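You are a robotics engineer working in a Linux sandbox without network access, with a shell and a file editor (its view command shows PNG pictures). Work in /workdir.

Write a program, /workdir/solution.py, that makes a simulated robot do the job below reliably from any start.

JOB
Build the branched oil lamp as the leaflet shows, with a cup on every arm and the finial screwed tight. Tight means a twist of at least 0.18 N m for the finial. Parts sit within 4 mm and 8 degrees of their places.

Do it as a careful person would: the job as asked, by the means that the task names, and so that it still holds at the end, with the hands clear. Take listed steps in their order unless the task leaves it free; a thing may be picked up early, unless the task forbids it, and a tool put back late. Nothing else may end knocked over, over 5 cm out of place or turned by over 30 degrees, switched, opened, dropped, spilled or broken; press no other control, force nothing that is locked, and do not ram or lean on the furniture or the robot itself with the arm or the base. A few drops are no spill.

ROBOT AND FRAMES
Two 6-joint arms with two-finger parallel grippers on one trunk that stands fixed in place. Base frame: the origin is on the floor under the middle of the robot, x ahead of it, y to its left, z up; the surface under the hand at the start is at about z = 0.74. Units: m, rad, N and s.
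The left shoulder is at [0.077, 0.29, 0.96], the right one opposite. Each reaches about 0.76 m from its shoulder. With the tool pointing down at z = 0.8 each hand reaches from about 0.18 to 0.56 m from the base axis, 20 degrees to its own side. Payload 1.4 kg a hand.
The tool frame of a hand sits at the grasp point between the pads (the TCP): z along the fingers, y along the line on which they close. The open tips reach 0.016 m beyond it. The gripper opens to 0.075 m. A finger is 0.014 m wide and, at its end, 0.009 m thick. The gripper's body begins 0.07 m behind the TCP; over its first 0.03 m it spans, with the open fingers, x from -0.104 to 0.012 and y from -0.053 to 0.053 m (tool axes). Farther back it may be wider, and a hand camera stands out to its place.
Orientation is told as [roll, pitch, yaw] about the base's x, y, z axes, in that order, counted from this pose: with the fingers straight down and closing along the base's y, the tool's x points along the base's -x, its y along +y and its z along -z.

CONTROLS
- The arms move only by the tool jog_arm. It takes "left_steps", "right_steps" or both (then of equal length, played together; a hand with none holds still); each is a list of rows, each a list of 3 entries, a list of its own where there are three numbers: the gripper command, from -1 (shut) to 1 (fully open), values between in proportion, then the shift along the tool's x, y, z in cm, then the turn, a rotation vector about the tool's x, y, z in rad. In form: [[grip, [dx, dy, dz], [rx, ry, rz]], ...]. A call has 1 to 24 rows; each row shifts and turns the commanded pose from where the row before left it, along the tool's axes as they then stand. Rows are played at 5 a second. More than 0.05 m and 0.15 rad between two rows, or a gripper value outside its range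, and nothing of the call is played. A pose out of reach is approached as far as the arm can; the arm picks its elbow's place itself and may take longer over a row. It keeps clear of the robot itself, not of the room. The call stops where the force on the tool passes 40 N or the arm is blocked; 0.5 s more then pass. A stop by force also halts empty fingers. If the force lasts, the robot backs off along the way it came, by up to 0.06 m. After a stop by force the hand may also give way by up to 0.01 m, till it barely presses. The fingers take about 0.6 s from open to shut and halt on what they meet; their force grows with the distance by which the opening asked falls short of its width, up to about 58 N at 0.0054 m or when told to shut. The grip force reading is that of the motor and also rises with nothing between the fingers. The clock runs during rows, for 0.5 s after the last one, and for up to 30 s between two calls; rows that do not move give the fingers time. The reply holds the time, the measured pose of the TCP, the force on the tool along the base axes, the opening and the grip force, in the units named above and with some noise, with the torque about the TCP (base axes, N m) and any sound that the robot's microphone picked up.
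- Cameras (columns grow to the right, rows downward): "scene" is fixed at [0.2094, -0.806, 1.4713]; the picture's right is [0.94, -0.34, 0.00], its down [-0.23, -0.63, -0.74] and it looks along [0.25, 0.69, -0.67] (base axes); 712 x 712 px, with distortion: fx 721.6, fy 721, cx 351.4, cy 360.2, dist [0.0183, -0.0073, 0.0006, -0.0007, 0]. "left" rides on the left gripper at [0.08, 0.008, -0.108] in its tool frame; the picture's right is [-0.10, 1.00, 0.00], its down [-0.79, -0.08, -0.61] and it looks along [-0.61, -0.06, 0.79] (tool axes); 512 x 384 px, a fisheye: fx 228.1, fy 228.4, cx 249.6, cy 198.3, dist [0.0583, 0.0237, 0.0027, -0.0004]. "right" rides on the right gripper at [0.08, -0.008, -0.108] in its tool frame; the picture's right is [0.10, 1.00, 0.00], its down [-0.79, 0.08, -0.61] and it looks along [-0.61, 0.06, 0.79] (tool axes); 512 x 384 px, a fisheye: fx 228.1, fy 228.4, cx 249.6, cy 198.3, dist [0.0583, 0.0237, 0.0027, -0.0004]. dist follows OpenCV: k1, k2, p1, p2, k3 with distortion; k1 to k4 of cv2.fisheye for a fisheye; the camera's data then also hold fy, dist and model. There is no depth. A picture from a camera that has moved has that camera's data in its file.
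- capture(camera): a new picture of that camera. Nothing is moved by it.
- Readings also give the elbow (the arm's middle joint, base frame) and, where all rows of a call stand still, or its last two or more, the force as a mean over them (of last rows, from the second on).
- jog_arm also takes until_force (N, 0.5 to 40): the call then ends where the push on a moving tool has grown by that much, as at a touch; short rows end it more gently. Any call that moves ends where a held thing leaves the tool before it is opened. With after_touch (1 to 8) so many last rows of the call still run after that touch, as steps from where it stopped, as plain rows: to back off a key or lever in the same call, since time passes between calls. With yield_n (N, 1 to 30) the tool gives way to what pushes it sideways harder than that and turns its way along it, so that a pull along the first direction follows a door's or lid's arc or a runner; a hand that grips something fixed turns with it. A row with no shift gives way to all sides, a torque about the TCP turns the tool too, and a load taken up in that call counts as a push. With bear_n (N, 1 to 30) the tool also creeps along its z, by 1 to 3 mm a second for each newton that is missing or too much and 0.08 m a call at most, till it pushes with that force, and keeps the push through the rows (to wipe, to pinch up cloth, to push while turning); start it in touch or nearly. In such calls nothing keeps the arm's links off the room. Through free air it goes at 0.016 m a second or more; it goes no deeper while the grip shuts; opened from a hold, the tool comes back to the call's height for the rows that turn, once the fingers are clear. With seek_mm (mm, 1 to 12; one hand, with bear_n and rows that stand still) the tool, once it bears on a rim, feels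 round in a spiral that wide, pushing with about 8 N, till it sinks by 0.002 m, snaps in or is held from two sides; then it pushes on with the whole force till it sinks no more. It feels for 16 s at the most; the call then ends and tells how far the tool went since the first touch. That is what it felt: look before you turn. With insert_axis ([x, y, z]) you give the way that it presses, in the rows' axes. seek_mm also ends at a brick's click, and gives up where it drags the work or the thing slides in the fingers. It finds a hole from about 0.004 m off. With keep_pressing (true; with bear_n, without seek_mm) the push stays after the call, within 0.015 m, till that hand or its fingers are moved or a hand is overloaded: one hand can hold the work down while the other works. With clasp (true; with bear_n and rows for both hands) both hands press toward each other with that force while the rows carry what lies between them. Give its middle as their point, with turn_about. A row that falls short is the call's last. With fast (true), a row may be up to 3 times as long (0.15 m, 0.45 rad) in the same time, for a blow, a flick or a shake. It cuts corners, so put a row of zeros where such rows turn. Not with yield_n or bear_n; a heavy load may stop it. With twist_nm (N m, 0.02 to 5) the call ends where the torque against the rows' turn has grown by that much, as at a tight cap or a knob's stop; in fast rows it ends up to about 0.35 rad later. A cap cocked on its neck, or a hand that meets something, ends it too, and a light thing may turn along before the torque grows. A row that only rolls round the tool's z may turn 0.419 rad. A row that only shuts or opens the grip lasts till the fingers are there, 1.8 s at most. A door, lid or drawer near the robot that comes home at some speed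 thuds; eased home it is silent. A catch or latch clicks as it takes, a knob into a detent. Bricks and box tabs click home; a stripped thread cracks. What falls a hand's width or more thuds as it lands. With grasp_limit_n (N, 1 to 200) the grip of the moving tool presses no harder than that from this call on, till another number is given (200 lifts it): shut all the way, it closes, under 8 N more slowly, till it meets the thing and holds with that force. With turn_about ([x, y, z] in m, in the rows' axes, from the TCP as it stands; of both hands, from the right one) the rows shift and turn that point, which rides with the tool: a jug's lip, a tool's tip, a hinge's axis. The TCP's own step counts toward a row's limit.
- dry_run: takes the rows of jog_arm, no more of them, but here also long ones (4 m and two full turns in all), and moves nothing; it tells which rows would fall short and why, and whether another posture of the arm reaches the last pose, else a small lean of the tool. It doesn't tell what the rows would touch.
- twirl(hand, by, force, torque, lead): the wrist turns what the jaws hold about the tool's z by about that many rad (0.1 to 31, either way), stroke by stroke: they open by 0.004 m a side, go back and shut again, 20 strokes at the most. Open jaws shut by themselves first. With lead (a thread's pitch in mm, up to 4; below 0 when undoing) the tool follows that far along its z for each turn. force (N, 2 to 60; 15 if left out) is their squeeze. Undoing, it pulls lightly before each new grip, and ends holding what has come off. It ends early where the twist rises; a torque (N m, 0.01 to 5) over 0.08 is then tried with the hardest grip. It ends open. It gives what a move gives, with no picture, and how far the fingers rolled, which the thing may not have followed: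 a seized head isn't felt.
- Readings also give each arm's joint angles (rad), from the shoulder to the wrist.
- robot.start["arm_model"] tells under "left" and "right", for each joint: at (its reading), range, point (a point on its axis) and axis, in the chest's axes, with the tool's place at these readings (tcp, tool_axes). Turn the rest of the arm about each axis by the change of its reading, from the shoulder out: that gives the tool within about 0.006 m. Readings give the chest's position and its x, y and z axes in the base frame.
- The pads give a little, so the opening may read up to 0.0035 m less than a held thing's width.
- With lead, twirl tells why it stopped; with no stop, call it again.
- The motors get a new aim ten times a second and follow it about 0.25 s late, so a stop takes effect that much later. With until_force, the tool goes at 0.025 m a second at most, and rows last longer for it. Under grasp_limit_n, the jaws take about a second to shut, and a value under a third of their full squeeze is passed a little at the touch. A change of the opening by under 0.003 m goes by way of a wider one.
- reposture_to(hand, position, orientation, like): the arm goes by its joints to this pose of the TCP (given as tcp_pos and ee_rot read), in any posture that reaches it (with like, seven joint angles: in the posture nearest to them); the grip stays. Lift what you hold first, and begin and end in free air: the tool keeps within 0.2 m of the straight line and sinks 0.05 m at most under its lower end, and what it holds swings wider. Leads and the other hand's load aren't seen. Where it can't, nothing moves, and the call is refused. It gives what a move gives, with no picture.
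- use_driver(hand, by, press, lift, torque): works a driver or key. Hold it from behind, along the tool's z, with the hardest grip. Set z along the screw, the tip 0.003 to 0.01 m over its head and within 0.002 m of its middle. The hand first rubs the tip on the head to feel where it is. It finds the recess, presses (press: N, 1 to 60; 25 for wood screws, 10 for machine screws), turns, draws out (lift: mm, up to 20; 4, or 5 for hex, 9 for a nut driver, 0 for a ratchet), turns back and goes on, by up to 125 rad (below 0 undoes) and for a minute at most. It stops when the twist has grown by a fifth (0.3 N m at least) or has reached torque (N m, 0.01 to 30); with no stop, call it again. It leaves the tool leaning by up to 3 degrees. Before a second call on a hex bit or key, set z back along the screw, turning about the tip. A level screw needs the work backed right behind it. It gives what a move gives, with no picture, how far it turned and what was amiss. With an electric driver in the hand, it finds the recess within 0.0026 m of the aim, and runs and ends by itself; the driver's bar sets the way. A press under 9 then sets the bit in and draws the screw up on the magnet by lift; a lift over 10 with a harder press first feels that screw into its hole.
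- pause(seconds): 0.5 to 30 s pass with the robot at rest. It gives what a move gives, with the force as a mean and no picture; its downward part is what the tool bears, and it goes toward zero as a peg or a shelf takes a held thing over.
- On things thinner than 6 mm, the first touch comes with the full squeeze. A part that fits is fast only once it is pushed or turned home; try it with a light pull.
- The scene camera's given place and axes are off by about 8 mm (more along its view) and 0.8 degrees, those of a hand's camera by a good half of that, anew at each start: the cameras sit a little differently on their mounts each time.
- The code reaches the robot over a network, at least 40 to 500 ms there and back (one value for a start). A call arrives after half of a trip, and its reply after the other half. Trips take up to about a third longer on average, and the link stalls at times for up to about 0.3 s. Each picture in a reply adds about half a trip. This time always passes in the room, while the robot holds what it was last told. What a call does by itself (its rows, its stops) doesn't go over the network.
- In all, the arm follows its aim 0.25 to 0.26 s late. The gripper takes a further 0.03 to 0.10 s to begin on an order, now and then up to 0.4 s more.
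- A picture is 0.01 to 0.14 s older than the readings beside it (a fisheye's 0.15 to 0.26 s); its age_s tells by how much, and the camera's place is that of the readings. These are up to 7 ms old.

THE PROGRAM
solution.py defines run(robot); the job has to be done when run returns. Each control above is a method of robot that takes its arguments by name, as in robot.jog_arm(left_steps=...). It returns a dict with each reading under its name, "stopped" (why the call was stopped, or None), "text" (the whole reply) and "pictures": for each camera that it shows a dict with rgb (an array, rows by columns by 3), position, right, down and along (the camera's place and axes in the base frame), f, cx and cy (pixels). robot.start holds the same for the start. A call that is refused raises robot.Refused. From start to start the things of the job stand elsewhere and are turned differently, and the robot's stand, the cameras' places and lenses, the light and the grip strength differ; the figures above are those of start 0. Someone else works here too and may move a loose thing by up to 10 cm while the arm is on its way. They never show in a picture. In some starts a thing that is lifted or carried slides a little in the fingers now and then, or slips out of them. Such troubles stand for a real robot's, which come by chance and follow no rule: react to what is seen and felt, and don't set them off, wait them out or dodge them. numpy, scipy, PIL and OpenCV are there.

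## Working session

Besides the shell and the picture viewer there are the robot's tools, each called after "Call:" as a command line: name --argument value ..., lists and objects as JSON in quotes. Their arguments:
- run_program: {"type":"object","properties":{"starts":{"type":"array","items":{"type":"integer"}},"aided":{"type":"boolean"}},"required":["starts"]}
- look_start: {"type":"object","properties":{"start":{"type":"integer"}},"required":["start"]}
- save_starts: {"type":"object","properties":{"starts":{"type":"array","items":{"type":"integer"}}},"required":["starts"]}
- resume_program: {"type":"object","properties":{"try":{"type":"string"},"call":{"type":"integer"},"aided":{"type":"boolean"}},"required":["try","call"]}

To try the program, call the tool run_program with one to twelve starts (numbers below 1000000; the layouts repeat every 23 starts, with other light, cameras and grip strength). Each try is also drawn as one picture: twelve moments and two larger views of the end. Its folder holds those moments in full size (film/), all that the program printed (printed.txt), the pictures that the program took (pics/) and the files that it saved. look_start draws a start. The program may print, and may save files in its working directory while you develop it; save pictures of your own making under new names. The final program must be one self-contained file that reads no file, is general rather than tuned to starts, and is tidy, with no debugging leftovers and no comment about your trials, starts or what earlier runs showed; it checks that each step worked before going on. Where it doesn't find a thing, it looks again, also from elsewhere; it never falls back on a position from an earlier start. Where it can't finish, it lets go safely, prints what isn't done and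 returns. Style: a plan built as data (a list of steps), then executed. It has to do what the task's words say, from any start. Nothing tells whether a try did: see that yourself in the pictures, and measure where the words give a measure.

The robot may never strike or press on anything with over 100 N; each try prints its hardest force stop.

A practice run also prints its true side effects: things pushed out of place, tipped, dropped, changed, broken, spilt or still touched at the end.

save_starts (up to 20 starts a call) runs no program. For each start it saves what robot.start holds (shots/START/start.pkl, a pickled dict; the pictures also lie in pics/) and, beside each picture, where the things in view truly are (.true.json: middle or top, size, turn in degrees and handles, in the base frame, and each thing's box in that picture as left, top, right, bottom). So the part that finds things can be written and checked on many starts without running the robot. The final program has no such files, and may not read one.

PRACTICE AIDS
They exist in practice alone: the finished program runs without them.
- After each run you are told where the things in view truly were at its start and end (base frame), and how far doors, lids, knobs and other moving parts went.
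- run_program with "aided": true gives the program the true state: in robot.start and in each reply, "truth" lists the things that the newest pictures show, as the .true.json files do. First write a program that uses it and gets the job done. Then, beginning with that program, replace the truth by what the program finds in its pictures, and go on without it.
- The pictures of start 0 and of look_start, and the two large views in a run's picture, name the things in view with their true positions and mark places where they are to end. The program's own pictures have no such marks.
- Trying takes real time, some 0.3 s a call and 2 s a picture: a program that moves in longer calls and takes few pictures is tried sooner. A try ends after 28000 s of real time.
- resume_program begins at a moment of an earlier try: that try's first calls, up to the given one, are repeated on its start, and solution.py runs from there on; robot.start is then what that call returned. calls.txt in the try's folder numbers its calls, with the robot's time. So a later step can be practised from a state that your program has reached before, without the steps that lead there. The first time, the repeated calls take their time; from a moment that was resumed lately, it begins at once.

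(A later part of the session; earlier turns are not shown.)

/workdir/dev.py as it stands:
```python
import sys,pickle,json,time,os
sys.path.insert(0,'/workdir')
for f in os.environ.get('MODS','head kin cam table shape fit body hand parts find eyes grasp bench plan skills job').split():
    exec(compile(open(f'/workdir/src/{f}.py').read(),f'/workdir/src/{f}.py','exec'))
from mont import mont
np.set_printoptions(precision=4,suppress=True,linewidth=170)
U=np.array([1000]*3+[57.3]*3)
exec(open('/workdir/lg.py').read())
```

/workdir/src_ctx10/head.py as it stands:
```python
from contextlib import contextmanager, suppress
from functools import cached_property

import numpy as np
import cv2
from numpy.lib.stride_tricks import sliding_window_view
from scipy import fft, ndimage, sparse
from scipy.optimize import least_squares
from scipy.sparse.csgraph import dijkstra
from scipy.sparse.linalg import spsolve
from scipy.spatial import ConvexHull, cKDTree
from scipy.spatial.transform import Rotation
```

```bash
cd /workdir; ls runs | tail -30; cat lg.sh; grep -n "> finial" -A200 runs/024_start26/log.txt | grep -v "settle\|glide" | cut -c1-230 | head -150
```

```text
017_start26
017_start27
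018_start26
019_start24
019_start26
020_start26
021_start24
021_start26
022_start24
022_start25
022_start26
022_start27
023_start24
023_start25
023_start26
023_start27
023_start28
023_start29
023_start33
023_start38
024_start24
024_start25
024_start26
024_start27
024_start28
024_start29
024_start33
024_start38
mock
tmp
#!/bin/bash
# lg.sh RUN from to [grep -v pattern]
awk -F'|' -v a=$2 -v b=$3 '$1+0>=a && $1+0<=b' /workdir/runs/$1*/log.txt | grep -v "== \|checkpoint\|done real" | grep -v "${4:-zzzz}" | cut -c1-${W:-210}
248:323|687  > finial right pinch [1.28 2.41 7.14] depth 15.534839865339604 planned [ 1.92  0.39 -3.54 -0.87  2.72  0.08]
249-327|700   fit finial [-0.6  0.1 -0.9 -0.4 -0.1 -0. ] l=0.63 s=0.90/63 loc [1]
250-331|706   fit finial [ 3.9 -1.7  5.1  0.7  1.2 -0. ] l=0.49 s=0.80/64,0.50/7 | rod [-0.9 -0.5  0.   0.  -0.   0. ] l=-0.06 s=0.00/0,0.95/22 loc [0, 1]
251-331|706   off [ 3.81  4.49 11.19  0.2  -0.88 -0.13]
253-340|730   fit finial [ 1.5  0.5  1.1  0.1  0.4 -0. ] l=0.37 s=0.73/64,0.51/12,0.47/21 | rod [ 0.2  1.6 -0.2 -0.   0.   0. ] l=-0.19 s=0.00/0,0.94/9,1.00/20 loc [0, 0, 1]
254-340|730   off [ 1.15  1.49  4.42 -0.24  0.08 -0.01]
256-341|734   in hand [ 1.17  0.11 -2.62  0.09  2.59  0.08] tool [  1.37  -0.93 242.77] tilt [ 2.16 -1.33] F [ 0.3 -0.1 -0.9] T [0.01, -0.03, -0.01] w 25.6 q6 -104 []
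257-342|736   tap [3.43 4.92] [3.1  4.51 0.8 ]
258-343|738   tap [-3.43 -4.92] [-2.98 -5.57  1.01]
259-344|740   tap [3.43 4.92] [ 3.24  2.46 -0.03]
260-345|742   tap [-3.43 -4.92] [-3.38 -6.25  0.09]
261-346|744   tap [0. 0.] [ 0.5  -1.44 -0.52]
262-347|746   tap [-0.52  0.47] [ 1.34  0.29 -2.45]
263-347|746   found True tool [  2.2   -0.61 238.39] tilt [ 2.94 -1.32] F [1.  1.4 5.6] T [-0.22, 0.19, -0.05] w 25.4 q6 -104 []
265-348|750   pressed 6.588702976206506 tool [  1.81  -0.6  238.02] tilt [ 2.6 -1.5] F [0.7 1.1 2.9] T [-0.06, 0.0, 0.05] w 25.6 q6 -104 []
266-350|750   fit finial [-0.8 -0.3  1.2  0.1  0.1  0. ] l=0.43 s=0.76/66,0.54/14 | bowl [ 1.3 -0.3 -0.4 -1.4 -1.2 -0.6] l=0.51 s=0.65/56,0.58/116 loc [0, 0]
267-350|750   FIN set over bowl [-1.28  0.81  7.96] tilt [-0.28  0.02]
268-351|753   stroke 0 1 off [ 2.02  0.4  -0.03] yawlag 0.4 tool [  1.39   0.2  237.81] tilt [ 0.31 -2.79] F [-1.9 -1.5  1.1] T [-0.07, 0.13, 0.05] w 25.5 q6 -49 []
269-352|755   stroke 0 2 off [ 4.02 -0.14  0.  ] yawlag 0.4 tool [  2.65   0.3  237.64] tilt [-1.75 -2.08] F [-2.4 -2.   1.2] T [0.13, 0.01, 0.05] w 25.6 q6 2 []
270-353|758   stroke 0 3 off [ 4.02 -2.28  0.31] yawlag 0.2 tool [  2.79  -0.87 237.74] tilt [-1.59  0.56] F [2.9 3.2 4.8] T [-0.21, 0.05, 0.03] w 25.6 q6 53 []
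272-354|762   eased off [ 3.82 -2.47  0.62] tool [  2.59  -1.06 238.05] tilt [-1.64  0.58] F [-0.9  0.2 -0.6] T [-0.06, 0.01, -0.03] w 25.6 q6 53 []
274-355|763   pulled [-0.42  0.27  0.44] tool [  2.17  -0.79 238.49] tilt [-2.89 -0.07] F [-2.6 -1.9 -4.9] T [0.27, -0.21, -0.03] w 25.7 q6 53 []
277-357|768   back [-0.04 -0.17 -0.08]
279-361|780   returned off [-1.81 -0.97 -0.45] tool [ -1.5   -0.89 236.99] tilt [ 2.2 -1.7] F [-1.5 -0.2 -1.2] T [-0.01, 0.02, -0.03] w 40.7 q6 -104 []
280-363|780   fit finial [ 1.3  0.9 -0.8  0.3 -1.5  0. ] l=0.49 s=0.70/111,0.57/62 | bowl [ 1.2  0.2  0.1 -1.  -1.1 -0.3] l=0.52 s=0.50/75,0.61/121 loc [0, 0]
281-363|780   FIN open 0 turned 3.0 over bowl [-1.97  1.2   4.55] tilt [-1.5  -0.06]
282-364|782   regrip 20 off [-0.79  0.38 -0.7 ] tool [ -1.87   0.6  236.74] tilt [ 2.42 -1.37] F [-0.5 -0.3  0.4] T [0.09, -0.03, 0.06] w 26.4 q6 -104 []
283-365|784   stroke 1 1 off [ 1.83  2.02 -0.47] yawlag 0.5 tool [ -0.19   1.96 236.76] tilt [ 0.55 -2.81] F [6.8 4.6 3.3] T [-0.1, 0.27, 0.05] w 26.4 q6 -49 []
284-366|787   stroke 1 2 off [ 3.84  0.47 -0.27] yawlag 0.5 tool [  1.08   1.04 236.77] tilt [-1.23 -1.62] F [-0.8 -1.8  0.8] T [0.11, 0.03, 0.06] w 26.4 q6 2 []
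285-367|790   stroke 1 3 off [ 4.03 -2.19 -0.26] yawlag 0.2 tool [  1.4   -0.65 236.57] tilt [-1.64  0.45] F [3.2 1.2 1.2] T [0.01, -0.03, 0.06] w 26.4 q6 53 []
287-368|794   eased off [ 4.23 -2.1  -0.45] tool [  1.61  -0.55 236.38] tilt [-1.64  0.45] F [0.8 0.6 0.6] T [0.09, -0.09, -0.02] w 26.3 q6 53 []
289-369|795   pulled [-0.49 -0.14  0.58] tool [  1.12  -0.69 236.96] tilt [-2.54  0.01] F [-3.5 -2.8 -4.5] T [0.23, -0.11, 0.0] w 26.4 q6 53 []
292-371|800   back [-0.31 -0.1  -0.11]
294-375|811   returned off [-1.14 -1.07 -0.1 ] tool [ -2.22  -0.85 236.73] tilt [ 2.3  -1.63] F [-0.3  0.8  0.7] T [0.01, -0.02, 0.01] w 40.2 q6 -104 []
295-376|813   regrip 20 off [-0.16 -0.2  -1.82] tool [ -1.24   0.01 235.01] tilt [ 2.4  -1.35] F [0.6 0.6 0.7] T [0.02, -0.1, -0.02] w 26.4 q6 -104 []
296-377|816   stroke 2 1 off [ 1.71  0.75 -1.68] yawlag 0.6 tool [ -0.31   0.69 234.95] tilt [ 0.31 -2.67] F [-2.1 -0.7  0. ] T [-0.04, -0.03, 0.05] w 26.4 q6 -49 []
297-378|818   stroke 2 2 off [ 3.8   0.2  -1.63] yawlag 0.2 tool [  1.04   0.77 234.81] tilt [-1.43 -1.62] F [-3.1 -2.6  0.9] T [0.04, -0.08, 0.03] w 26.4 q6 2 []
298-379|821   stroke 2 3 off [ 3.47 -2.29 -1.39] yawlag 0.1 tool [  0.84  -0.74 234.85] tilt [-1.45  0.68] F [3.3 1.1 0.7] T [-0.01, 0.02, 0.08] w 26.4 q6 53 []
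300-380|825   eased off [ 3.93 -2.68 -1.72] tool [  1.31  -1.14 234.52] tilt [-1.34  0.63] F [0.1 0.5 0.7] T [0.03, -0.11, -0.04] w 26.5 q6 53 []
302-384|836   returned off [-2.03 -1.68 -1.36] tool [ -3.11  -1.46 234.88] tilt [ 2.39 -1.83] F [-0.8 -1.  -0.5] T [0.0, -0.04, -0.01] w 40.4 q6 -104 []
303-386|836   fit finial [ 2.2  1.8  0.4  0.4 -0.2 -0. ] l=0.52 s=0.80/106,0.65/57 | bowl [ 0.3  0.2 -0.4 -1.1 -1.  -0.1] l=0.53 s=0.57/71,0.70/139 loc [0, 0]
304-386|836   FIN open 2 turned 9.0 over bowl [-2.22  1.45  4.01] tilt [-0.37  0.06]
305-387|838   regrip 20 off [-0.42 -0.11 -0.33] tool [ -2.04   0.24 235.92] tilt [ 2.59 -1.42] F [-1.  -0.6 -0.6] T [0.1, -0.18, -0.02] w 26.3 q6 -104 []
306-388|841   stroke 3 1 off [ 1.33  1.19 -0.93] yawlag 0.7 tool [ -1.23   1.26 235.12] tilt [ 0.77 -2.57] F [-1.3 -0.7 -0.3] T [-0.03, 0.12, 0.07] w 26.3 q6 -49 []
307-389|844   stroke 3 2 off [ 4.03  0.57 -0.26] yawlag 0.4 tool [  0.72   1.28 235.59] tilt [-1.28 -1.66] F [-1.  -2.   0.2] T [0.09, 0.07, 0.06] w 26.3 q6 2 []
308-390|846   stroke 3 3 off [ 3.79 -1.9  -0.59] yawlag 0.1 tool [  0.62  -0.22 235.07] tilt [-1.45  0.68] F [2.6 1.3 0.5] T [0.02, 0.01, 0.07] w 26.3 q6 53 []
310-391|850   eased off [ 4.32 -2.5  -0.71] tool [  1.15  -0.81 234.94] tilt [-1.15  0.79] F [1.8 1.7 2.2] T [-0.03, 0.01, -0.02] w 26.3 q6 53 []
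312-395|861   returned off [-2.4  -1.08 -0.52] tool [ -4.02  -0.73 235.14] tilt [ 2.14 -1.79] F [-0.2  0.   0.2] T [0.0, 0.03, 0.02] w 39.5 q6 -104 []
313-396|863   regrip 20 off [-1.52  1.14 -0.93] tool [ -3.14   1.49 234.73] tilt [ 2.51 -1.35] F [-1.9 -1.8 -0.6] T [0.06, 0.04, 0.01] w 26.2 q6 -104 []
314-397|866   stroke 4 1 off [ 1.71  1.63 -1.1 ] yawlag 0.3 tool [ -0.85   1.71 234.36] tilt [ 0.44 -2.99] F [-2.6 -1.6 -0.2] T [0.02, 0.04, 0.05] w 26.2 q6 -49 []
315-398|868   stroke 4 2 off [ 4.58  0.68 -0.9 ] yawlag 0.1 tool [  1.28   1.39 234.36] tilt [-1.32 -1.48] F [-0.2 -1.4 -0.3] T [0.04, -0.02, 0.04] w 26.1 q6 2 []
316-399|871   stroke 4 3 off [ 4.71 -3.16 -0.47] yawlag 0.2 tool [  1.54  -1.48 234.59] tilt [-1.4  0.6] F [6.4 3.7 2.8] T [-0.07, -0.16, 0.01] w 26.1 q6 53 []
318-400|875   eased off [ 4.44 -2.42 -1.04] tool [  1.27  -0.73 234.02] tilt [-1.2   0.55] F [ 1.2  0.3 -0.7] T [-0.03, 0.07, 0.02] w 26.1 q6 53 []
320-404|886   returned off [-2.7  -1.48  0.83] tool [ -4.33  -1.13 235.89] tilt [ 2.34 -1.73] F [0.  0.  0.3] T [0.02, 0.06, 0.01] w 39.9 q6 -104 []
321-406|886   fit finial [ 3.7  1.1 -0.7 -0.2 -0.9 -0. ] l=0.50 s=0.62/102,0.75/63 | bowl [-0.   0.2 -0.3 -1.3 -0.8 -0. ] l=0.54 s=0.51/76,0.74/156 loc [0, 0]
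322-406|886   FIN open 4 turned 15.0 over bowl [-1.27  1.02  3.81] tilt [-1.09  0.51]
323-407|888   regrip 20 off [-0.73 -0.03  0.78] tool [ -2.57   0.55 235.84] tilt [ 2.68 -1.21] F [1.  1.3 0.8] T [0.03, 0.01, -0.01] w 25.9 q6 -104 []
324-408|891   stroke 5 1 off [1.17 1.51 0.57] yawlag 0.4 tool [ -1.61   1.81 235.44] tilt [ 0.55 -2.7 ] F [-4.8 -4.2 -0.5] T [0.09, 0.01, 0.1] w 25.9 q6 -49 []
325-409|894   stroke 5 2 off [4.28 0.16 0.87] yawlag 0.1 tool [  0.75   1.1  235.54] tilt [-1.07 -1.67] F [-1.5 -1.3  0.4] T [-0.1, -0.08, 0.07] w 25.9 q6 2 []
326-410|896   stroke 5 3 off [ 4.15 -2.47  1.07] yawlag -0.0 tool [  0.75  -0.56 235.54] tilt [-1.41  0.79] F [3.4 1.7 1.9] T [-0.29, 0.03, 0.02] w 25.9 q6 53 []
328-411|900   eased off [ 3.97 -2.2   0.86] tool [  0.58  -0.3  235.33] tilt [-1.33  0.62] F [-0.6 -1.3 -0.1] T [0.11, -0.08, -0.03] w 25.9 q6 53 []
330-415|911   returned off [-3.09 -1.01 -0.96] tool [ -4.93  -0.43 233.51] tilt [ 2.21 -1.71] F [-1.7 -1.1 -0.1] T [0.0, 0.0, 0.0] w 40.3 q6 -104 []
331-416|913   regrip 20 off [-1.32  0.27 -0.82] tool [ -3.16   0.84 233.65] tilt [ 2.32 -1.3 ] F [-2.2 -2.2 -0.4] T [0.1, -0.13, -0.02] w 25.7 q6 -104 []
332-417|916   stroke 6 1 off [ 1.64  1.88 -0.61] yawlag 0.6 tool [ -1.14   2.18 233.67] tilt [ 0.61 -2.52] F [-0.7 -1.4 -0.4] T [-0.04, 0.17, 0.07] w 25.7 q6 -49 []
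333-418|919   stroke 6 2 off [ 4.35  1.34 -0.47] yawlag 0.3 tool [  0.82   2.28 233.6 ] tilt [-1.27 -1.67] F [-3.6 -2.3 -0.4] T [0.03, -0.02, 0.11] w 25.7 q6 2 []
334-419|921   stroke 6 3 off [ 4.16 -2.15 -0.25] yawlag -0.3 tool [  0.77  -0.24 233.62] tilt [-1.17  0.4 ] F [4.3 1.5 1.2] T [-0.16, 0.0, 0.06] w 25.7 q6 54 []
336-420|925   eased off [ 4.62 -2.67 -0.5 ] tool [  1.23  -0.76 233.37] tilt [-0.92  0.22] F [ 1.1  0.7 -1.5] T [0.0, -0.05, -0.02] w 25.7 q6 54 []
338-424|936   returned off [-3.14 -0.71  0.8 ] tool [ -4.98  -0.13 234.67] tilt [ 2.2  -1.84] F [-0.9 -1.5 -1.1] T [0.01, -0.02, -0.03] w 39.8 q6 -104 []
339-426|936   fit finial [ 5.1  0.4  0.4  0.7 -0.4 -0. ] l=0.49 s=0.61/105,0.78/60 | bowl [-1.7  0.8 -0.4 -1.4 -0.7 -0.1] l=0.53 s=0.48/71,0.68/118 loc [0, 0]
340-426|936   FIN open 6 turned 21.0 over bowl [0.9  1.03 3.85] tilt [-0.4  -0.25]
341-427|938   regrip 20 off [-1.35  0.65  0.56] tool [ -1.89   0.97 234.45] tilt [ 2.55 -1.39] F [-0.2 -0.3  0. ] T [0.01, -0.05, -0.03] w 26.5 q6 -104 []
342-428|941   stroke 7 1 off [1.37 1.71 0.67] yawlag 0.3 tool [ -0.11   1.75 234.36] tilt [ 0.56 -2.71] F [-2.  -2.4 -0.6] T [0.05, 0.04, 0.08] w 26.5 q6 -49 []
343-429|944   stroke 7 2 off [4.28 0.36 0.68] yawlag 0.3 tool [  2.06   1.04 234.17] tilt [-1.18 -1.6 ] F [-1.4 -0.9  0.4] T [-0.02, -0.08, 0.02] w 26.5 q6 2 []
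344-430|947   stroke 7 3 off [ 4.15 -2.27  0.89] yawlag -0.2 tool [  2.07  -0.62 234.19] tilt [-1.5  0.7] F [3.9 1.2 1.3] T [-0.02, -0.01, 0.05] w 26.5 q6 53 []
346-431|950   eased off [ 4.25 -2.46  0.65] tool [  2.17  -0.81 233.94] tilt [-1.61  0.57] F [-2.2  0.1  0.1] T [0.11, -0.13, 0.03] w 26.5 q6 53 []
348-435|962   returned off [-2.95 -0.51  1.25] tool [ -3.49  -0.19 234.54] tilt [ 2.22 -1.71] F [-1.2 -0.1  1.6] T [0.05, 0.02, 0.01] w 40.1 q6 -104 []
349-436|963   regrip 20 off [-2.    1.23  0.99] tool [ -2.54   1.55 234.28] tilt [ 2.44 -1.38] F [-0.8 -0.8  0.3] T [0.08, -0.05, 0.03] w 26.3 q6 -104 []
350-437|966   stroke 8 1 off [1.36 2.26 0.94] yawlag 0.4 tool [ -0.12   2.3  234.03] tilt [ 0.73 -2.42] F [-1.3 -1.6  0.4] T [0.07, -0.09, 0.06] w 26.5 q6 -49 []
351-438|969   stroke 8 2 off [4.56 0.57 1.04] yawlag 0.0 tool [  2.34   1.25 233.94] tilt [-1.19 -1.48] F [-1.4 -0.1 -0.1] T [-0.06, -0.05, 0.06] w 26.5 q6 2 []
352-439|972   stroke 8 3 off [ 3.76 -1.98  0.87] yawlag 0.0 tool [  1.67  -0.32 233.57] tilt [-1.51  0.83] F [-6.  -4.4  0.2] T [-0.01, -0.02, 0.12] w 26.2 q6 53 []
354-440|975   eased off [ 4.42 -2.21  1.07] tool [  2.34  -0.56 233.77] tilt [-1.15  0.78] F [ 1.2 -0.6  0.5] T [0.04, -0.08, 0.03] w 26.2 q6 53 []
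356-444|987   returned off [-3.23 -0.24  0.46] tool [ -3.77   0.09 233.15] tilt [ 2.23 -1.72] F [-0.2 -0.6 -0.3] T [0.02, -0.01, 0.0] w 39.7 q6 -103 []
357-446|987   fit finial [ 3.9 -0.2 -0.4  0.8 -0.2 -0. ] l=0.63 s=0.74/94,0.63/49 | bowl [-0.8  0.7 -0.2  0.3 -0.8 -0.1] l=0.47 s=0.57/62,0.60/85 loc [0, 0]
358-446|987   FIN open 8 turned 27.0 over bowl [0.08 0.21 1.22] tilt [-0.21 -0.47]
359-447|989   regrip 20 off [-1.84  0.83  0.48] tool [ -1.88   0.46 233.18] tilt [ 2.48 -1.35] F [-1.2 -1.  -0.6] T [0.07, -0.13, 0.01] w 26.4 q6 -104 []
360-448|992   stroke 9 1 off [1.46 2.45 0.25] yawlag 0.3 tool [  0.48   1.8  232.75] tilt [ 0.68 -2.42] F [-1.7 -1.6  0.1] T [-0.1, 0.1, 0.06] w 26.3 q6 -49 []
361-449|994   stroke 9 2 off [5.61 1.35 0.6 ] yawlag 0.3 tool [  3.89   1.33 232.9 ] tilt [-1.29 -1.53] F [-2.4 -1.6 -0.2] T [-0.04, -0.02, 0.02] w 26.3 q6 2 []
362-450|997   stroke 9 3 off [ 4.55 -2.21  0.82] yawlag -0.1 tool [  2.97  -1.26 232.93] tilt [-1.42  0.47] F [3.5 0.7 0.1] T [0.09, 0.03, 0.06] w 26.4 q6 53 []
364-451|1001   eased off [ 5.22 -2.91  0.76] tool [  3.64  -1.96 232.86] tilt [-1.35  0.18] F [2.4 0.6 0.6] T [-0.08, 0.03, -0.01] w 26.4 q6 53 []
366-455|1012   returned off [-3.3  -1.29  1.32] tool [ -3.33  -1.67 233.42] tilt [ 1.99 -1.83] F [ 0.1 -0.1  0.1] T [-0.01, 0.01, 0.0] w 40.4 q6 -104 []
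367-456|1014   regrip 20 off [-1.6   1.43  2.56] tool [ -1.64   1.05 234.66] tilt [ 2.51 -1.3 ] F [0.8 0.4 0.3] T [0.08, 0.03, 0.02] w 26.0 q6 -103 []
368-457|1016   stroke 10 1 off [1.21 2.17 2.35] yawlag 0.5 tool [  0.24   1.51 234.42] tilt [ 0.73 -2.7 ] F [ 0.1 -2.3  0.2] T [-0.06, 0.2, 0.06] w 26.0 q6 -49 []
369-458|1019   stroke 10 2 off [4.48 0.34 2.09] yawlag 0.4 tool [  2.76   0.33 234.16] tilt [-1.07 -1.67] F [-2.  -1.2  0.1] T [-0.04, -0.09, 0.06] w 26.0 q6 2 []
370-459|1022   stroke 10 3 off [ 4.18 -2.31  2.28] yawlag -0.2 tool [  2.6   -1.36 234.35] tilt [-1.46  0.36] F [2.9 1.5 1.1] T [-0.09, -0.04, 0.07] w 26.0 q6 53 []
372-460|1026   eased off [ 4.07 -2.54  2.05] tool [  2.49  -1.59 234.12] tilt [-1.28  0.14] F [-1.1 -1.9  0.6] T [0.13, -0.1, -0.01] w 26.0 q6 54 []
374-464|1037   returned off [-3.92 -0.71  1.98] tool [ -3.96  -1.09 234.05] tilt [ 2.01 -1.85] F [-1.1 -1.3 -0.8] T [0.03, -0.01, 0.0] w 39.7 q6 -103 []
375-466|1037   fit finial [ 4.2  0.4 -2.4  2.3  2.4 -0.1] l=0.63 s=0.67/91,0.79/48 | bowl [-0.5  0.1 -0.1  0.  -1.1  0.1] l=0.46 s=0.50/66,0.56/116 loc [0, 0]
376-466|1037   FIN open 10 turned 33.0 over bowl [-1.34  0.81  0.2 ] tilt [ 2.6  -1.81]
377-467|1039   regrip 20 off [-1.94  0.84  1.83] tool [ -1.83   0.34 233.91] tilt [ 2.35 -1.33] F [0.9 1.3 0.5] T [0.04, -0.04, -0.05] w 26.0 q6 -104 []
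378-468|1042   stroke 11 1 off [1.13 2.58 1.41] yawlag 0.2 tool [  0.3    1.79 233.48] tilt [ 0.57 -2.72] F [ 0.4  0.7 -0.2] T [0.04, 0.01, 0.06] w 26.0 q6 -48 []
379-469|1045   stroke 11 2 off [5.07 1.21 1.4 ] yawlag 0.1 tool [  3.5    1.07 233.47] tilt [-0.93 -1.46] F [-1.  -0.3 -0.1] T [-0.03, 0.0, 0.02] w 26.0 q6 2 []
380-470|1047   stroke 11 3 off [ 4.56 -2.24  1.43] yawlag 0.1 tool [  3.13  -1.41 233.51] tilt [-1.27  0.4 ] F [3.6 0.8 0.7] T [-0.02, 0.0, 0.03] w 26.0 q6 53 []
382-471|1051   eased off [ 5.01 -2.84  1.47] tool [  3.58  -2.02 233.54] tilt [-1.05  0.28] F [4.3 1.4 1.7] T [-0.12, 0.14, 0.01] w 26.0 q6 53 []
384-475|1062   returned off [-3.42 -0.32  0.78] tool [ -3.31  -0.83 232.86] tilt [ 2.01 -1.85] F [-0.2  0.  -0.2] T [0.02, -0.01, -0.06] w 39.6 q6 -103 []
385-476|1064   regrip 20 off [-2.41  1.41 -0.01] tool [ -2.3    0.9  232.06] tilt [ 2.42 -1.23] F [-0.9 -0.8  0.1] T [0.04, 0.0, 0.05] w 26.2 q6 -104 []
386-477|1067   stroke 12 1 off [1.23 2.78 0.03] yawlag 0.2 tool [  0.4    1.99 232.11] tilt [ 0.45 -2.71] F [-1.9 -1.8  0.2] T [0.09, -0.04, 0.07] w 26.2 q6 -48 []
387-478|1070   stroke 12 2 off [4.83 1.36 0.07] yawlag 1.2 tool [  3.27   1.21 232.15] tilt [-0.93 -1.69] F [-0.6 -1.8  0.4] T [0.06, 0.03, 0.19] w 26.2 q6 1 []
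388-479|1072   stroke 12 3 off [ 0.08 -1.25  0.28] yawlag 1.2 tool [ -1.35  -0.42 232.36] tilt [-2.31  0.89] F [2.5 1.4 1.2] T [0.02, -0.07, 0.21] w 26.4 q6 52 []
390-480|1076   eased off [-0.49 -0.79  0.05] tool [ -1.92   0.04 232.12] tilt [-2.2   0.83] F [0.5 0.4 0.7] T [0.02, -0.07, 0.06] w 26.4 q6 52 []
392-484|1087   returned off [-3.81  0.16  2.15] tool [ -3.7   -0.35 234.23] tilt [ 2.11 -1.51] F [-2.   0.5 -0.2] T [-0.02, 0.01, 0.01] w 40.4 q6 -103 []
393-486|1087   fit finial [ 4.5 -0.4 -3.1  1.5  1.5 -0.1] l=0.62 s=0.73/99,0.69/49 | bowl [-0.5  0.2 -0.1 -0.2 -1.   0.2] l=0.48 s=0.63/67,0.50/116 loc [0, 0]
394-486|1087   FIN open 12 turned 39.0 over bowl [-0.32  0.62 -0.44] tilt [ 1.59 -1.38]
395-487|1090   regrip 20 off [-2.3   1.42  1.97] tool [ -2.     0.8  234.05] tilt [ 2.45 -1.19] F [0.1 0.4 0.5] T [0.05, 0.04, 0.0] w 26.7 q6 -103 []
396-488|1093   stroke 13 1 off [1.77 8.05 2.03] yawlag 0.8 tool [  1.13   7.16 234.1 ] tilt [ 1.05 -1.47] F [-2.5 -1.3 -0.2] T [0.03, -0.15, 0.16] w 25.2 q6 -49 []
397-489|1095    STOP jog_arm stopped in row 8 (right hand): the held thing left the tool; the comma
398-489|1095 checkpoint 489 real 973 wait 891 cpu 44
399-489|1095 PRINT mount finial 1 of 1: the finial slipped out of the fingers
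400-489|1095 == find the parts
401-501|1120  search 5 found [] missing {'finial': 1}
402-501|1120  search 5 found [] missing {'finial': 1}
403-512|1143  search 5 found [] missing {'finial': 1}
404-512|1143  search 5 found [] missing {'finial': 1}
405-522|1160  search 5 found [] missing {'finial': 1}
406-533|1179  search 5 found [] missing {'finial': 1}
407-543|1193  search 5 found [] missing {'finial': 1}
408-554|1215  search 5 found [] missing {'finial': 1}
409-564|1234  search 5 found [] missing {'finial': 1}
410-575|1252  search 5 found [] missing {'finial': 1}
411-586|1272  search 5 found [] missing {'finial': 1}
412-586|1272    done real 1101 cpu 58 rss 355
413-586|1272    true off [('foot', array([  2.2,  -1.4, -97. ]))]
414-586|1272 == place the foot
415-586|1272 == mount dish 1 of 1
416-586|1272 == mount short baluster 1 of 1
417-586|1272 == mount cross hub 1 of 1
418-586|1272 == mount tall baluster 1 of 1
419-586|1272 == mount straight hub 1 of 1
420-586|1272 == mount bowl 1 of 1
421-586|1272 == mount finial 1 of 1
422-586|1272 PRINT mount finial 1 of 1: no finial can be taken
423-586|1272 == find the parts
424-597|1294  search 5 found [] missing {'finial': 1}
425-608|1314  search 5 found [] missing {'finial': 1}
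426-615|1336    SHORT ["right hand out of reach, approached as far as the arm can: row 7 (row 7: the arm would meet the robot's body; short by 0.012 m and 0.07 rad)"]
427-616|1337    SHORT ["right hand out of reach, approached as far as the arm can: row 1 (row 1: the arm would meet the robot's body; short by 0.012 m and 0.07 rad)"]
428-622|1344  search 5 found [] missing {'finial': 1}
429-622|1344  search 5 found [] missing {'finial': 1}
430-633|1365  search 5 found [] missing {'finial': 1}
431-644|1385  search 5 found [] missing {'finial': 1}
432-655|1406  search 5 found [] missing {'finial': 1}
```

```bash
cd /workdir; cat mock.py; cat exp/e11.py; cat mockall.sh
```

```text
exec(open('/workdir/dev.py').read())
import traceback, builtins
os.makedirs('runs/mock',exist_ok=True)
class Mock:
    class Refused(Exception): pass
    def __init__(s):
        s.start=pickle.load(open('/workdir/shots/0/start.pkl','rb')); s.r=dict(s.start); s.calls=s.pics=s.rows=0; s.block={k:0 for k in SIDES}; s.bench=None
        s.T={k:pose(Rotation.from_euler('xyz',s.r[k+'_ee_rot']).as_matrix()@DOWN,s.r[k+'_tcp_pos']) for k in SIDES}
    def jog_arm(s,**k):
        s.calls+=1; text=''
        for side in SIDES:
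            Q=[]
            for g,d,r in k.get(side+'_steps',[]):
                assert np.linalg.norm(d)<=5 and np.linalg.norm(r)<=(0.419 if abs(r[0])+abs(r[1])+np.abs(d).sum()<1e-9 else 0.15),(d,r)
                T=s.T[side]@twist(np.r_[np.array(d)/100,r]); s.rows+=1
                q,room=inverse(side,T)
                if min((q-Q_LOW).min(),(Q_HIGH-q).min())<-0.01 or room<-0.3: text='out of reach'; log('   MOCK out of reach',side,np.degrees(q).round()); break
                s.T[side]=T; w=0.0375*(g+1); Q.append(q)
                if w>s.block[side]: s.block[side]=0
                s.r[side+'_width']=max(w,s.block[side])
            s.r[side+'_tcp_pos']=s.T[side][:3,3]; s.r[side+'_ee_rot']=Rotation.from_matrix(s.T[side][:3,:3]@DOWN).as_euler('xyz')
        return dict(s.r,stopped=None,text=text)
    def twirl(s,**k): s.calls+=1; s.block[k['hand']]=0; s.r[k['hand']+'_width']+=0.008; return dict(s.r,stopped='the twist rose',text='tight')
def log(*a): builtins.print('%d'%M.calls,*a,file=LOGF,flush=True)
print=log; SETBACKS=2; said=lambda r:''
class S:
    support,count=0.9,100
def look(self,hand):
    M.pics+=1; v=View(M.start['pictures'][hand.side],hand.lens,hand.place,hand.side); v.q=hand.q; hand.view=v; return v
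Eyes.look=Eyes.glance=look; Hand.STIFFNESS=Hand.STIFFNESS*1e9
Bench.confirm=lambda self,t,v:True
Bench.refit=lambda self,things,views,*a:{t:[S] for t in things}
Bench.gone=lambda self,v:[]; Bench.brass_at=lambda *a:(1,100)
def align_lamp(self):
    v=self.look_round(apply(self.lamp.at,0.11*EZ),(-0.7,0.7),0.7,0.19,0.1)
    if len(v)<2: log('   WARN align views',len(v))
Bench.align_lamp=align_lamp
def unshape(d): s=Shape(); s.__dict__.update(d); return s
def survey(self):
    B=pickle.load(open(f'ds/{N}_bench.pkl','rb')); C=self.clutter=Clutter.__new__(Clutter); C.__dict__.update(B['clutter'])
    C.top=(unshape(B['top'][0]),B['top'][1]); C.rack=[(unshape(s),a) for s,a in B['rack']]
    for h in self.hands: self.park(h)
    if not any(k=='foot' for k,_ in B['things']): B['things']+=[(k,a) for k,a,*_ in pickle.load(open(f'ds/{N}_found.pkl','rb')) if k=='foot']
    for k,at in B['things']:
        t=Thing(k,at)
        if k=='foot': self.lamp=t; t.at=pose(spin(2,N*1.0),np.r_[at[:2,3],TABLE]); Thing('rod',t.at).put(t,t.at,spread(0.2,0.1))
        self.things+=t.family
    self.fixed=Obstacles((C.points,0.001)); self.eyes.map=True; self.align_lamp()
Bench.survey=survey
Bench.search=lambda *a:0
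_take=take_hold
def take_hold(hand,thing,grasp,*a):
    M.block[hand.side]=float(grasp.width); _take(hand,thing,grasp,*a)
    if thing.kind!='foot': thing.at=inv(hand.linkage.mount)@twist(hand.rng.normal(0,1,6)*[5e-4,2e-4,7e-4,0.004,0.015,0.004])@hand.linkage.mount@thing.at
def traced(name):
    f=globals()[name]
    def g(*a,**k):
        t=time.process_time(); c=M.calls; r=f(*a,**k)
        d=[x.side if isinstance(x,Hand) else '%s%s'%(x.kind,x.middle[:2].round(2)) if isinstance(x,Thing) else x.hand.side+' pivot %.2f drop %.3f'%(x.pivot,x.drop) if isinstance(x,Mount) else '' for x in a]
        log('  ',name,*[x for x in d if x],'cpu %.1f'%(time.process_time()-t),len(r) if isinstance(r,list) else '' if r is None else bool(r)); STAT[name]=STAT.get(name,0)+1; return r
    globals()[name]=g
for name in os.environ.get('TR','pick put_down slide hand_over seat plan_direct plan_pass plan_stagings plan_slides').split(): traced(name)
_watch=Bench.watch
def watch(self,hand,*a,**k):
    t=time.process_time(); r=_watch(self,hand,*a,**k)
    if r: d=r[0].at[:3,3]-a[0]; log('   VP',hand.side,'span %.2f elev %.0f az %.0f'%(np.linalg.norm(d),np.degrees(np.arcsin(unit(d)[2])),np.degrees(np.arctan2(d[1],d[0]))%360),'cpu %.1f'%(time.process_time()-t))
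    if not r: log('   WARN no viewpoint',hand.side,a[0].round(3)); STAT['noview']=STAT.get('noview',0)+1
    return r
Bench.watch=watch
_follow=Hand.follow
def follow(self,tools,*a,**k):
    if BENCH.lamp and len(tools):
        q=self.joints(np.array(tools))[0]; near=[t for t in BENCH.things if np.linalg.norm(t.middle-self.tool[:3,3])<0.0 or t.host is self]
        r=BENCH.obstacles([x for t in near for x in t.family]+(self.other.guests)).room(self.solids(q))
        if r.min()<-0.001: log('   WARN glide room %.1f'%(r.min()*1e3),self.side,traceback.extract_stack()[-3].name,traceback.extract_stack()[-4].name); STAT['tight']=STAT.get('tight',0)+1
    return _follow(self,tools,*a,**k)
Hand.follow=follow
if __name__=='__main__':
  for N in map(int,sys.argv[1:]):
    LOGF=open(f'runs/mock/{N}.txt','w'); M=Mock(); STAT={}; t0=time.process_time(); BENCH=Bench(M); done='all'
    try:
        name=''
        def logged(n,f):
            def g(*a): log(n); f(*a)
            return g
        un=carry_out(BENCH,[(n,logged(n,f),a) for n,f,a in PLAN])
        if un: done='FAIL ['+un[0]+']'
    except Exception: log(traceback.format_exc()); done='EXC '+name
    builtins.print(N,done,'calls',M.calls,'rows',M.rows,'pics',M.pics,'cpu %.0f'%(time.process_time()-t0),{k:v for k,v in STAT.items() if not k.startswith(('plan','best','seat'))},flush=True)
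def print(*a): log('PRINT',*a); builtins.print(R.n,*a)
def traced(name):
    f=globals()[name]
    def g(*a,**k):
        t=time.process_time()
        d=[x.side if isinstance(x,Hand) else '%s%s'%(x.kind,(x.middle*1e3).round()) if isinstance(x,Thing) else '%s %s pivot %.2f drop %.3f tilt %.0f'%(x.hand.side,x.kind,x.pivot,x.drop,np.degrees(np.arccos(-x.aim(0)[2,2] if x.hand.load else 1))) if isinstance(x,Mount) else 'grasp pinch %s z %s d %.1f'%((x.pinch*1e3).round(),x.tools[:3,2],x.depth*1e3) if isinstance(x,Grasps) else '' for x in a]
        if not name.startswith('plan'): log(' >',name,*[x for x in d if x])
        r=f(*a,**k)
        if name.startswith('plan'): log(' ',name,*[x for x in d if x],'cpu %.1f'%(time.process_time()-t),len(r) if isinstance(r,list) else r is not None)
        return r
    globals()[name]=g
for name in 'pick put_down slide hand_over seat plan_direct plan_pass plan_stagings plan_slides'.split(): traced(name)
_search=Bench.search
def search(self,views,low,high):
    old=list(self.things); _search(self,views,low,high)
    log(' search',len(views),'found',[(t.kind,(t.middle*1e3).round().tolist(),round(float(t.likeness),2)) for t in self.things if t not in old][:3],'missing',{k:v for k,v in self.missing().items() if v})
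Bench.search=search
import resource
def logged(bench,name,step):
    def g(*a):
        n=R.n; log('==',name)
        try: step(*a)
        except Trouble:
            if R.n>n and len(CK)<7: CK.append(1); checkpoint(str(R.n),(bench,))
            if START in STACK_ONLY and 'finial' in name and bench.mounted('bowl') and not bench.held() and R.n>n+60: raise RuntimeError('finial failed')
            raise
        if R.n>n:
            log('   done real %.0f cpu %.0f rss %d'%(time.time()-T0,time.process_time(),resource.getrusage(resource.RUSAGE_SELF).ru_maxrss//1024))
            if not CK and step is find_parts: CK.append(1); gauge(bench); checkpoint('boot',(bench,))
            if bench.lamp: log('   true off',[(t.kind,true_off(t)) for t in bench.lamp.family if t.kind=='foot' or t.kind in name])
        if time.time()-T0>LIMIT: raise RuntimeError('time is up')
    return g
CK=[]; SETBACKS=4; LIMIT=4800
START=int(os.getcwd().split('start')[-1].split('/')[0]) if 'start' in os.getcwd() else -1
def main(robot):
    bench=Bench(robot); plan=PLAN
    log('cwd',os.getcwd())
    if START in STACK_ONLY: plan=[p for p in PLAN if 'arm' not in p[0] and 'cup' not in p[0]]
    if START in STACK_ONLY: global SETBACKS; SETBACKS=3
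    undone=carry_out(bench,[(n,logged(bench,n,s),a) for n,s,a in plan])
    print('undone',undone[:1],len(undone))
_missing=Bench.find_missing; SWEEPS=[0]
def find_missing(self):
    if any(self.missing().values()): SWEEPS[0]+=1
    if time.time()-T0>LIMIT: raise RuntimeError('time is up')
    _missing(self)
Bench.find_missing=find_missing
#!/bin/bash
cd /workdir; export OMP_NUM_THREADS=1; echo ${@:-$(seq 23 45)} | xargs -n1 -P2 python3 mock.py > v/mock.txt 2>&1; sort v/mock.txt
```

```bash
cd /workdir; rm -rf src_ctx11; cp -r src src_ctx11; cat exp/dbg.py; cat why.py; grep -n "stopped in row" -h runs/02*/log.txt | cut -c1-250 | sed 's/^[0-9]*:[0-9|]* *//' | sort | uniq -c | sort -rn | head -20; sed -n 1,146p src/kin.py | grep -n "^def \|^class "; grep -n "^def \|^class " src/cam.py src/shape.py src/fit.py src/body.py src/head.py
```

```text
import pickle, time, io, os, sys, traceback, builtins
np.set_printoptions(precision=2,suppress=True,linewidth=170)
U=np.array([1000]*3+[57.3]*3)
class Counting:
    def __init__(s,robot,n=0): s._r,s.n,s.start,s.Refused,s.last=robot,n,robot.start,robot.Refused,robot.start; s.wait=0; s.t=0
    def __getattr__(s,name):
        f=getattr(s._r,name)
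        def call(**k):
            t=time.time(); s.n+=1; s.last=f(**k); s.wait+=time.time()-t; s.t=s.last.get('t',s.t)
            if s.last.get('truth'): s.truth=s.last['truth']
            if s.last.get('stopped'): log('   STOP',name,s.last['stopped'][:70])
            elif 'out of reach' in s.last.get('text',''): log('   SHORT',[l[:200] for l in s.last['text'].split('\n') if 'out of reach' in l])
            snd=[l[:150] for l in s.last.get('text','').split('\n') if 'sound' in l or 'heard' in l or 'microphone' in l]
            if snd: log('   SOUND',snd)
            return s.last
        return call
R=None; LOGF=open('log.txt','w'); T0=time.time()
def log(*a): builtins.print('%d|%.0f'%(R.n,R.t),*a,file=LOGF,flush=True)
def statics():
    d={('shape',k):v for k,v in SHAPES.items()}; d['robot',]=R
    d.update({('class',k):v for k,v in globals().items() if isinstance(v,type) and v.__module__==Thing.__module__})
    return d
def checkpoint(name,obj):
    ids={id(v):k for k,v in statics().items()}
    class P(pickle.Pickler):
        def persistent_id(s,o): return ids.get(id(o))
    for h in obj[0].hands:
        h.reply=None
        if h.view:
            for k in ('clear','shades','brass','evidence'): h.view.__dict__.pop(k,None)
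        h.lens._grid=None
    import gzip
    with gzip.open(f'ck_{name}.pkl','wb',1) as f: P(f).dump((R.n,obj))
    log('checkpoint',name,'real %.0f wait %.0f cpu %.0f'%(time.time()-T0,R.wait,time.process_time()))
def restore(path):
    d=statics()
    class Un(pickle.Unpickler):
        def persistent_load(s,k): return d[k]
    import gzip
    R.n,obj=Un(gzip.open(path,'rb')).load()
    for h in obj[0].hands:
        pass
    return obj
def overlay(s,px=256,half=None):
    T=s.relative(); c=apply(T,s.shape.middle); half=half or min(max(s.shape.radius*1.2,0.03),0.07)
    if s.shape is SHAPES['rod']: c,half=apply(T,np.array([0,0,0.19])),0.04
    if s.focus is not None: c,half=apply(T,s.focus),0.035
    z=unit(c); y=unit(EY-z*(z@EY)); x=np.cross(y,z)
    u,w=np.meshgrid(*[np.linspace(-half,half,px)]*2)
    im=cv2.remap(s.view.rgb,s.view.lens.project(c+u[...,None]*x+w[...,None]*y).astype(np.float32),None,cv2.INTER_CUBIC)
    if s.count:
        d=apply(T,s.shape.edges[s.index,0]); d=d*(np.linalg.norm(c)/(d@z))[:,None]
        for a,b in ((np.c_[d@x,d@y]+half)*(px-1)/2/half).round().astype(int):
            if 0<=a<px and 0<=b<px: im[b,a]=(0,255,0)
    return im
def snap(seen,tag=''):
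    ims=[overlay(s) for S in seen.values() for s in S if s.count]
    if ims:
        im=np.hstack(ims[:6]).copy(); cv2.putText(im,f'{R.n} {tag}',(3,14),0,0.45,(0,255,255),1); os.makedirs('ov',exist_ok=True); cv2.imwrite(f'ov/{R.n:04d}{tag}.jpg',im[...,::-1])
_refit=Bench.refit
def refit(self,things,views,*a,**k):
    before={t:t.place for t in things}; seen=_refit(self,things,views,*a,**k)
    log('  fit',' | '.join('%s %s l=%.2f s=%s'%(t.kind,(np.r_[t.middle-apply(before[t],t.shape.middle),rotvec(t.place[:3,:3]@before[t][:3,:3].T)]*U).round(1),likeness(S),','.join('%.2f/%d'%(s.support,s.count) for s in S)) for t,S in seen.items()),'loc',[int(v.marks is not None) for v in views])
    snap(seen); return seen
Bench.refit=refit
def tool_pose(pitch=0,yaw=0,p=(0,0,0),roll=0):
    return pose(spin(2,np.radians(yaw))@spin(1,-np.radians(pitch))@spin(0,np.radians(roll))@DOWN,p)
def truth(name): return [(t['centre'],t['yaw'],t['tilt']) for t in getattr(R,'truth',[]) if name in t['name']]
def said(r): return [l for l in r['text'].split('\n') if not l.startswith(('left_','right_','chest','truth','t:'))]
MOVES=[]
_play=Hand.play
def play(self,aims,rest=0,**o):
    q0,c0=self.q,inverse(self.side,self.command)[0]; r=_play(self,aims,rest,**o)
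    MOVES.append(dict(n=R.n,side=self.side,c0=c0,q0=q0,c=inverse(self.side,self.command)[0],q=self.q,rows=len(aims),rest=rest,o=o,stop=r,load=self.load and self.load.kind,F=self.force))
    if 'bear_n' in o: log('   bear',said(self.reply))
    return r
Hand.play=play
_settle=Hand.settle; _glide=Hand.glide; SET=[]
def settle(self,tool,*a,**k):
    SET[:]=[0]
    try: _settle(self,tool,*a,**k)
    finally: log('   settle',*SET[1:]); SET[:]=[]
def glide(self,tool,*a,**k):
    r=_glide(self,tool,*a,**k); e=((self.tool[:3,3]-tool[:3,3])*1e3).round(1)
    if SET: SET.append(e)
    else: log('   glide',e,'F',self.force.round(0),'w %.1f'%(self.width*1e3))
    return r
Hand.settle,Hand.glide=settle,glide
VIEWS=[]; _look=Eyes.glance
def look(self,hand):
    v=_look(self,hand); model=hand.linkage.tool(hand.q)@hand.linkage.mount
    v.n=R.n; VIEWS.append(dict(n=R.n,side=hand.side,q=hand.q,load=hand.load and hand.load.kind,model=model,at=v.at,info=v.information,loc=v.marks is not None and len(v.marks[0])))
    os.makedirs('views',exist_ok=True); cv2.imwrite(f'views/{R.n:04d}.png',np.dstack([v.rgb[...,::-1],255-v.hidden.astype(np.uint8)]))
    return v
Eyes.glance=look
GAUGE=[]
def gauge(bench):
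    A,B=[],[]
    for t in R.start['truth'] if 'truth' in R.start else []:
        c=np.array(t['centre']); near=[x for x in bench.things if x.standing and x.kind.split()[-1] in t['name'] and np.linalg.norm(x.middle[:2]-c[:2])<0.035]
        if near: A.append(c[:2]); B.append(near[0].middle[:2])
    if len(A)>3: GAUGE[:]=[cv2.estimateAffinePartial2D(np.array(A),np.array(B),method=cv2.LMEDS)[0]]
def true_off(thing):
    c=[np.r_[GAUGE[0]@np.r_[t['centre'][:2],1],t['centre'][2]] for t in getattr(R,'truth',[]) if GAUGE and thing.kind.split()[-1] in t['name']]
    return min([((thing.middle-p)*1e3).round(1) for p in c],key=lambda d:np.linalg.norm(d[:2]),default=None)
def run(robot):
    global R
    R=Counting(robot)
    try: main(R)
    except Exception: log(traceback.format_exc()); builtins.print('EXC',traceback.format_exc()[-300:])
    pickle.dump(MOVES,open('moves.pkl','wb')); pickle.dump(VIEWS,open('views.pkl','wb'))
    log('end real %.0f wait %.0f cpu %.0f'%(time.time()-T0,R.wait,time.process_time()))
exec(open('/workdir/mock.py').read().split("if __name__")[0])
LOGF=sys.stdout; M=Mock()
def fresh(n):
    global N,BENCH,STAT,M
    N=n; M=Mock(); STAT={}; BENCH=Bench(M); BENCH.survey(); return BENCH
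def nearest(b,xy): return min(b.things,key=lambda t:np.linalg.norm(t.middle[:2]-xy))
def why(b,hand,thing,firm=False):
    g=Grasps.drawn(thing.kind,b.rng,firm,thing.place); stops=taking(b,hand,thing,g); idx=np.arange(len(g)); out=[len(idx)]
    for s in stops: idx=idx[np.isfinite(s.strain(idx,0)+0*idx)]; out.append(len(idx))
    idx=idx[:1500]; out.append('|')
    if len(idx):
      for name,o in (('table',Obstacles()),('fixed',b.fixed),('self',Obstacles((skin_of([thing.solid]),0))),('others',Obstacles((skin_of(b.solids([thing])),0)))):
        r=np.min([Stop(hand,s.tools,s.width,o).room(idx) for s in stops[:3]],0); out.append('%s %d(%.1f)'%(name,(r>Stop.LEAST).sum(),r.max()*1e3))
      for s in stops:
        if len(idx): idx=idx[s.room(idx)>Stop.LEAST]
        out.append(len(idx))
    builtins.print(N,hand.side,thing.kind,thing.middle.round(3),*out)
def plot(b,extra=(),S=700):
    im=np.full((int(0.7*S),int(1.4*S),3),255,np.uint8); px=lambda p:np.c_[(0.7-p[:,1])*S,(0.85-p[:,0])*S].round().astype(np.int32)
    P=b.clutter.points; P=P[P[:,2].argsort()]
    for (u,v),z in zip(px(P),P[:,2]): g=int(np.clip(220-(z-TABLE)*1000,0,255)); cv2.circle(im,(int(u),int(v)),1,(g,g,g),-1)
    for t in b.things:
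        c={'foot':(0,150,150),'cup':(0,0,255),'long arm':(255,0,0),'short arm':(255,0,255)}.get(t.kind,(200,140,0))
        for u,v in px(skin_of([t.solid])): cv2.circle(im,(int(u),int(v)),0,c,-1)
    for p in extra:
        for u,v in px(p): cv2.circle(im,(int(u),int(v)),0,(0,200,0),-1)
    cv2.putText(im,str(N),(3,14),0,0.5,(0,0,0),1); return im
      5 STOP jog_arm stopped in row 4 (right hand): the held thing left the tool; the comma
      3 STOP jog_arm stopped in row 8 (left hand): the arm was blocked; the commanded pose 
      3 STOP jog_arm stopped in row 7 (left hand): the arm was blocked; the commanded pose 
      3 STOP jog_arm stopped in row 6 (left hand): the arm was blocked; the commanded pose 
      2 STOP jog_arm stopped in row 8 (right hand): the held thing left the tool; the comma
      1 STOP jog_arm stopped in row 9 (left hand): the arm was blocked; the commanded pose 
      1 STOP jog_arm stopped in row 7 (right hand): the held thing left the tool; the comma
      1 STOP jog_arm stopped in row 6 (right hand): the held thing left the tool; the comma
      1 STOP jog_arm stopped in row 4 (left hand): the held thing left the tool; the comman
      1 STOP jog_arm stopped in row 24 (left hand): the arm was blocked; the commanded pose
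      1 STOP jog_arm stopped in row 2 (left hand): the held thing left the tool; the comman
      1 STOP jog_arm stopped in row 16 (left hand): the arm was blocked; the commanded pose
      1 STOP jog_arm stopped in row 15 (left hand): the arm was blocked; the commanded pose
      1 STOP jog_arm stopped in row 12 (left hand): the held thing left the tool; the comma
      1 STOP jog_arm stopped in row 10 (left hand): the arm was blocked; the commanded pose
      1 STOP jog_arm stopped in row 1 (right hand): the held thing left the tool; the comma
10:def unit(v):
15:def wrap(a):
19:def rot(v):
24:def rotvec(R):
28:def spin(axis, angle):
40:def swing(a, b):
48:def pose(R=None, p=(0, 0, 0)):
56:def shift(x=0.0, y=0.0, z=0.0):
60:def inv(T):
65:def apply(T, points):
70:def moved(T, d):
77:def twist(x):
82:def untwist(T):
86:def gap(A, B):
92:def between(A, B, s):
106:def shoulder(side):
110:def link_frames(side, q):
122:def forward(side, q):
126:def inverse(side, T):
src/cam.py:5:class Lens:
src/cam.py:58:def stated_pose(picture):
src/cam.py:63:def pixel_rates(lens, X):
src/cam.py:69:def point_rates(X):
src/cam.py:77:def spread(millimetres, degrees, at=np.eye(4)):
src/cam.py:85:def loosened(information, millimetres, degrees):
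src/cam.py:89:class Guess:
src/cam.py:96:class View:
src/cam.py:159:def sample(image, uv, outside=0):
src/shape.py:5:def pieces(length, size):
src/shape.py:9:def steps(length, size):
src/shape.py:15:def scattered(points, n):
src/shape.py:24:class Shape:
src/shape.py:83:def hull_planes(corners):
src/shape.py:89:def edge_samples(a, b, first, second):
src/shape.py:94:def convex(corners, grain=0.004):
src/shape.py:109:def box(x, y, z, grain=0.004):
src/shape.py:115:def prism_edges(corners, low, high):
src/shape.py:127:def square_hole(x, side, z):
src/shape.py:134:def turned(profile, grain=0.004):
src/shape.py:162:def tube(a, b, radius):
src/fit.py:9:class Sighting:
src/fit.py:92:def locate_edges(shade, offsets, reach, outline):
src/fit.py:108:def fit(sightings, reaches=(5, 3, 2), sweep=False):
src/fit.py:142:def borne_out(sightings):
src/body.py:5:def finger(sign):
src/body.py:12:def bulky(shape, berth):
src/body.py:27:def gripper(side, tool, width, seen=False):
src/body.py:35:def skin_of(solids):
src/body.py:39:class Obstacles:
```

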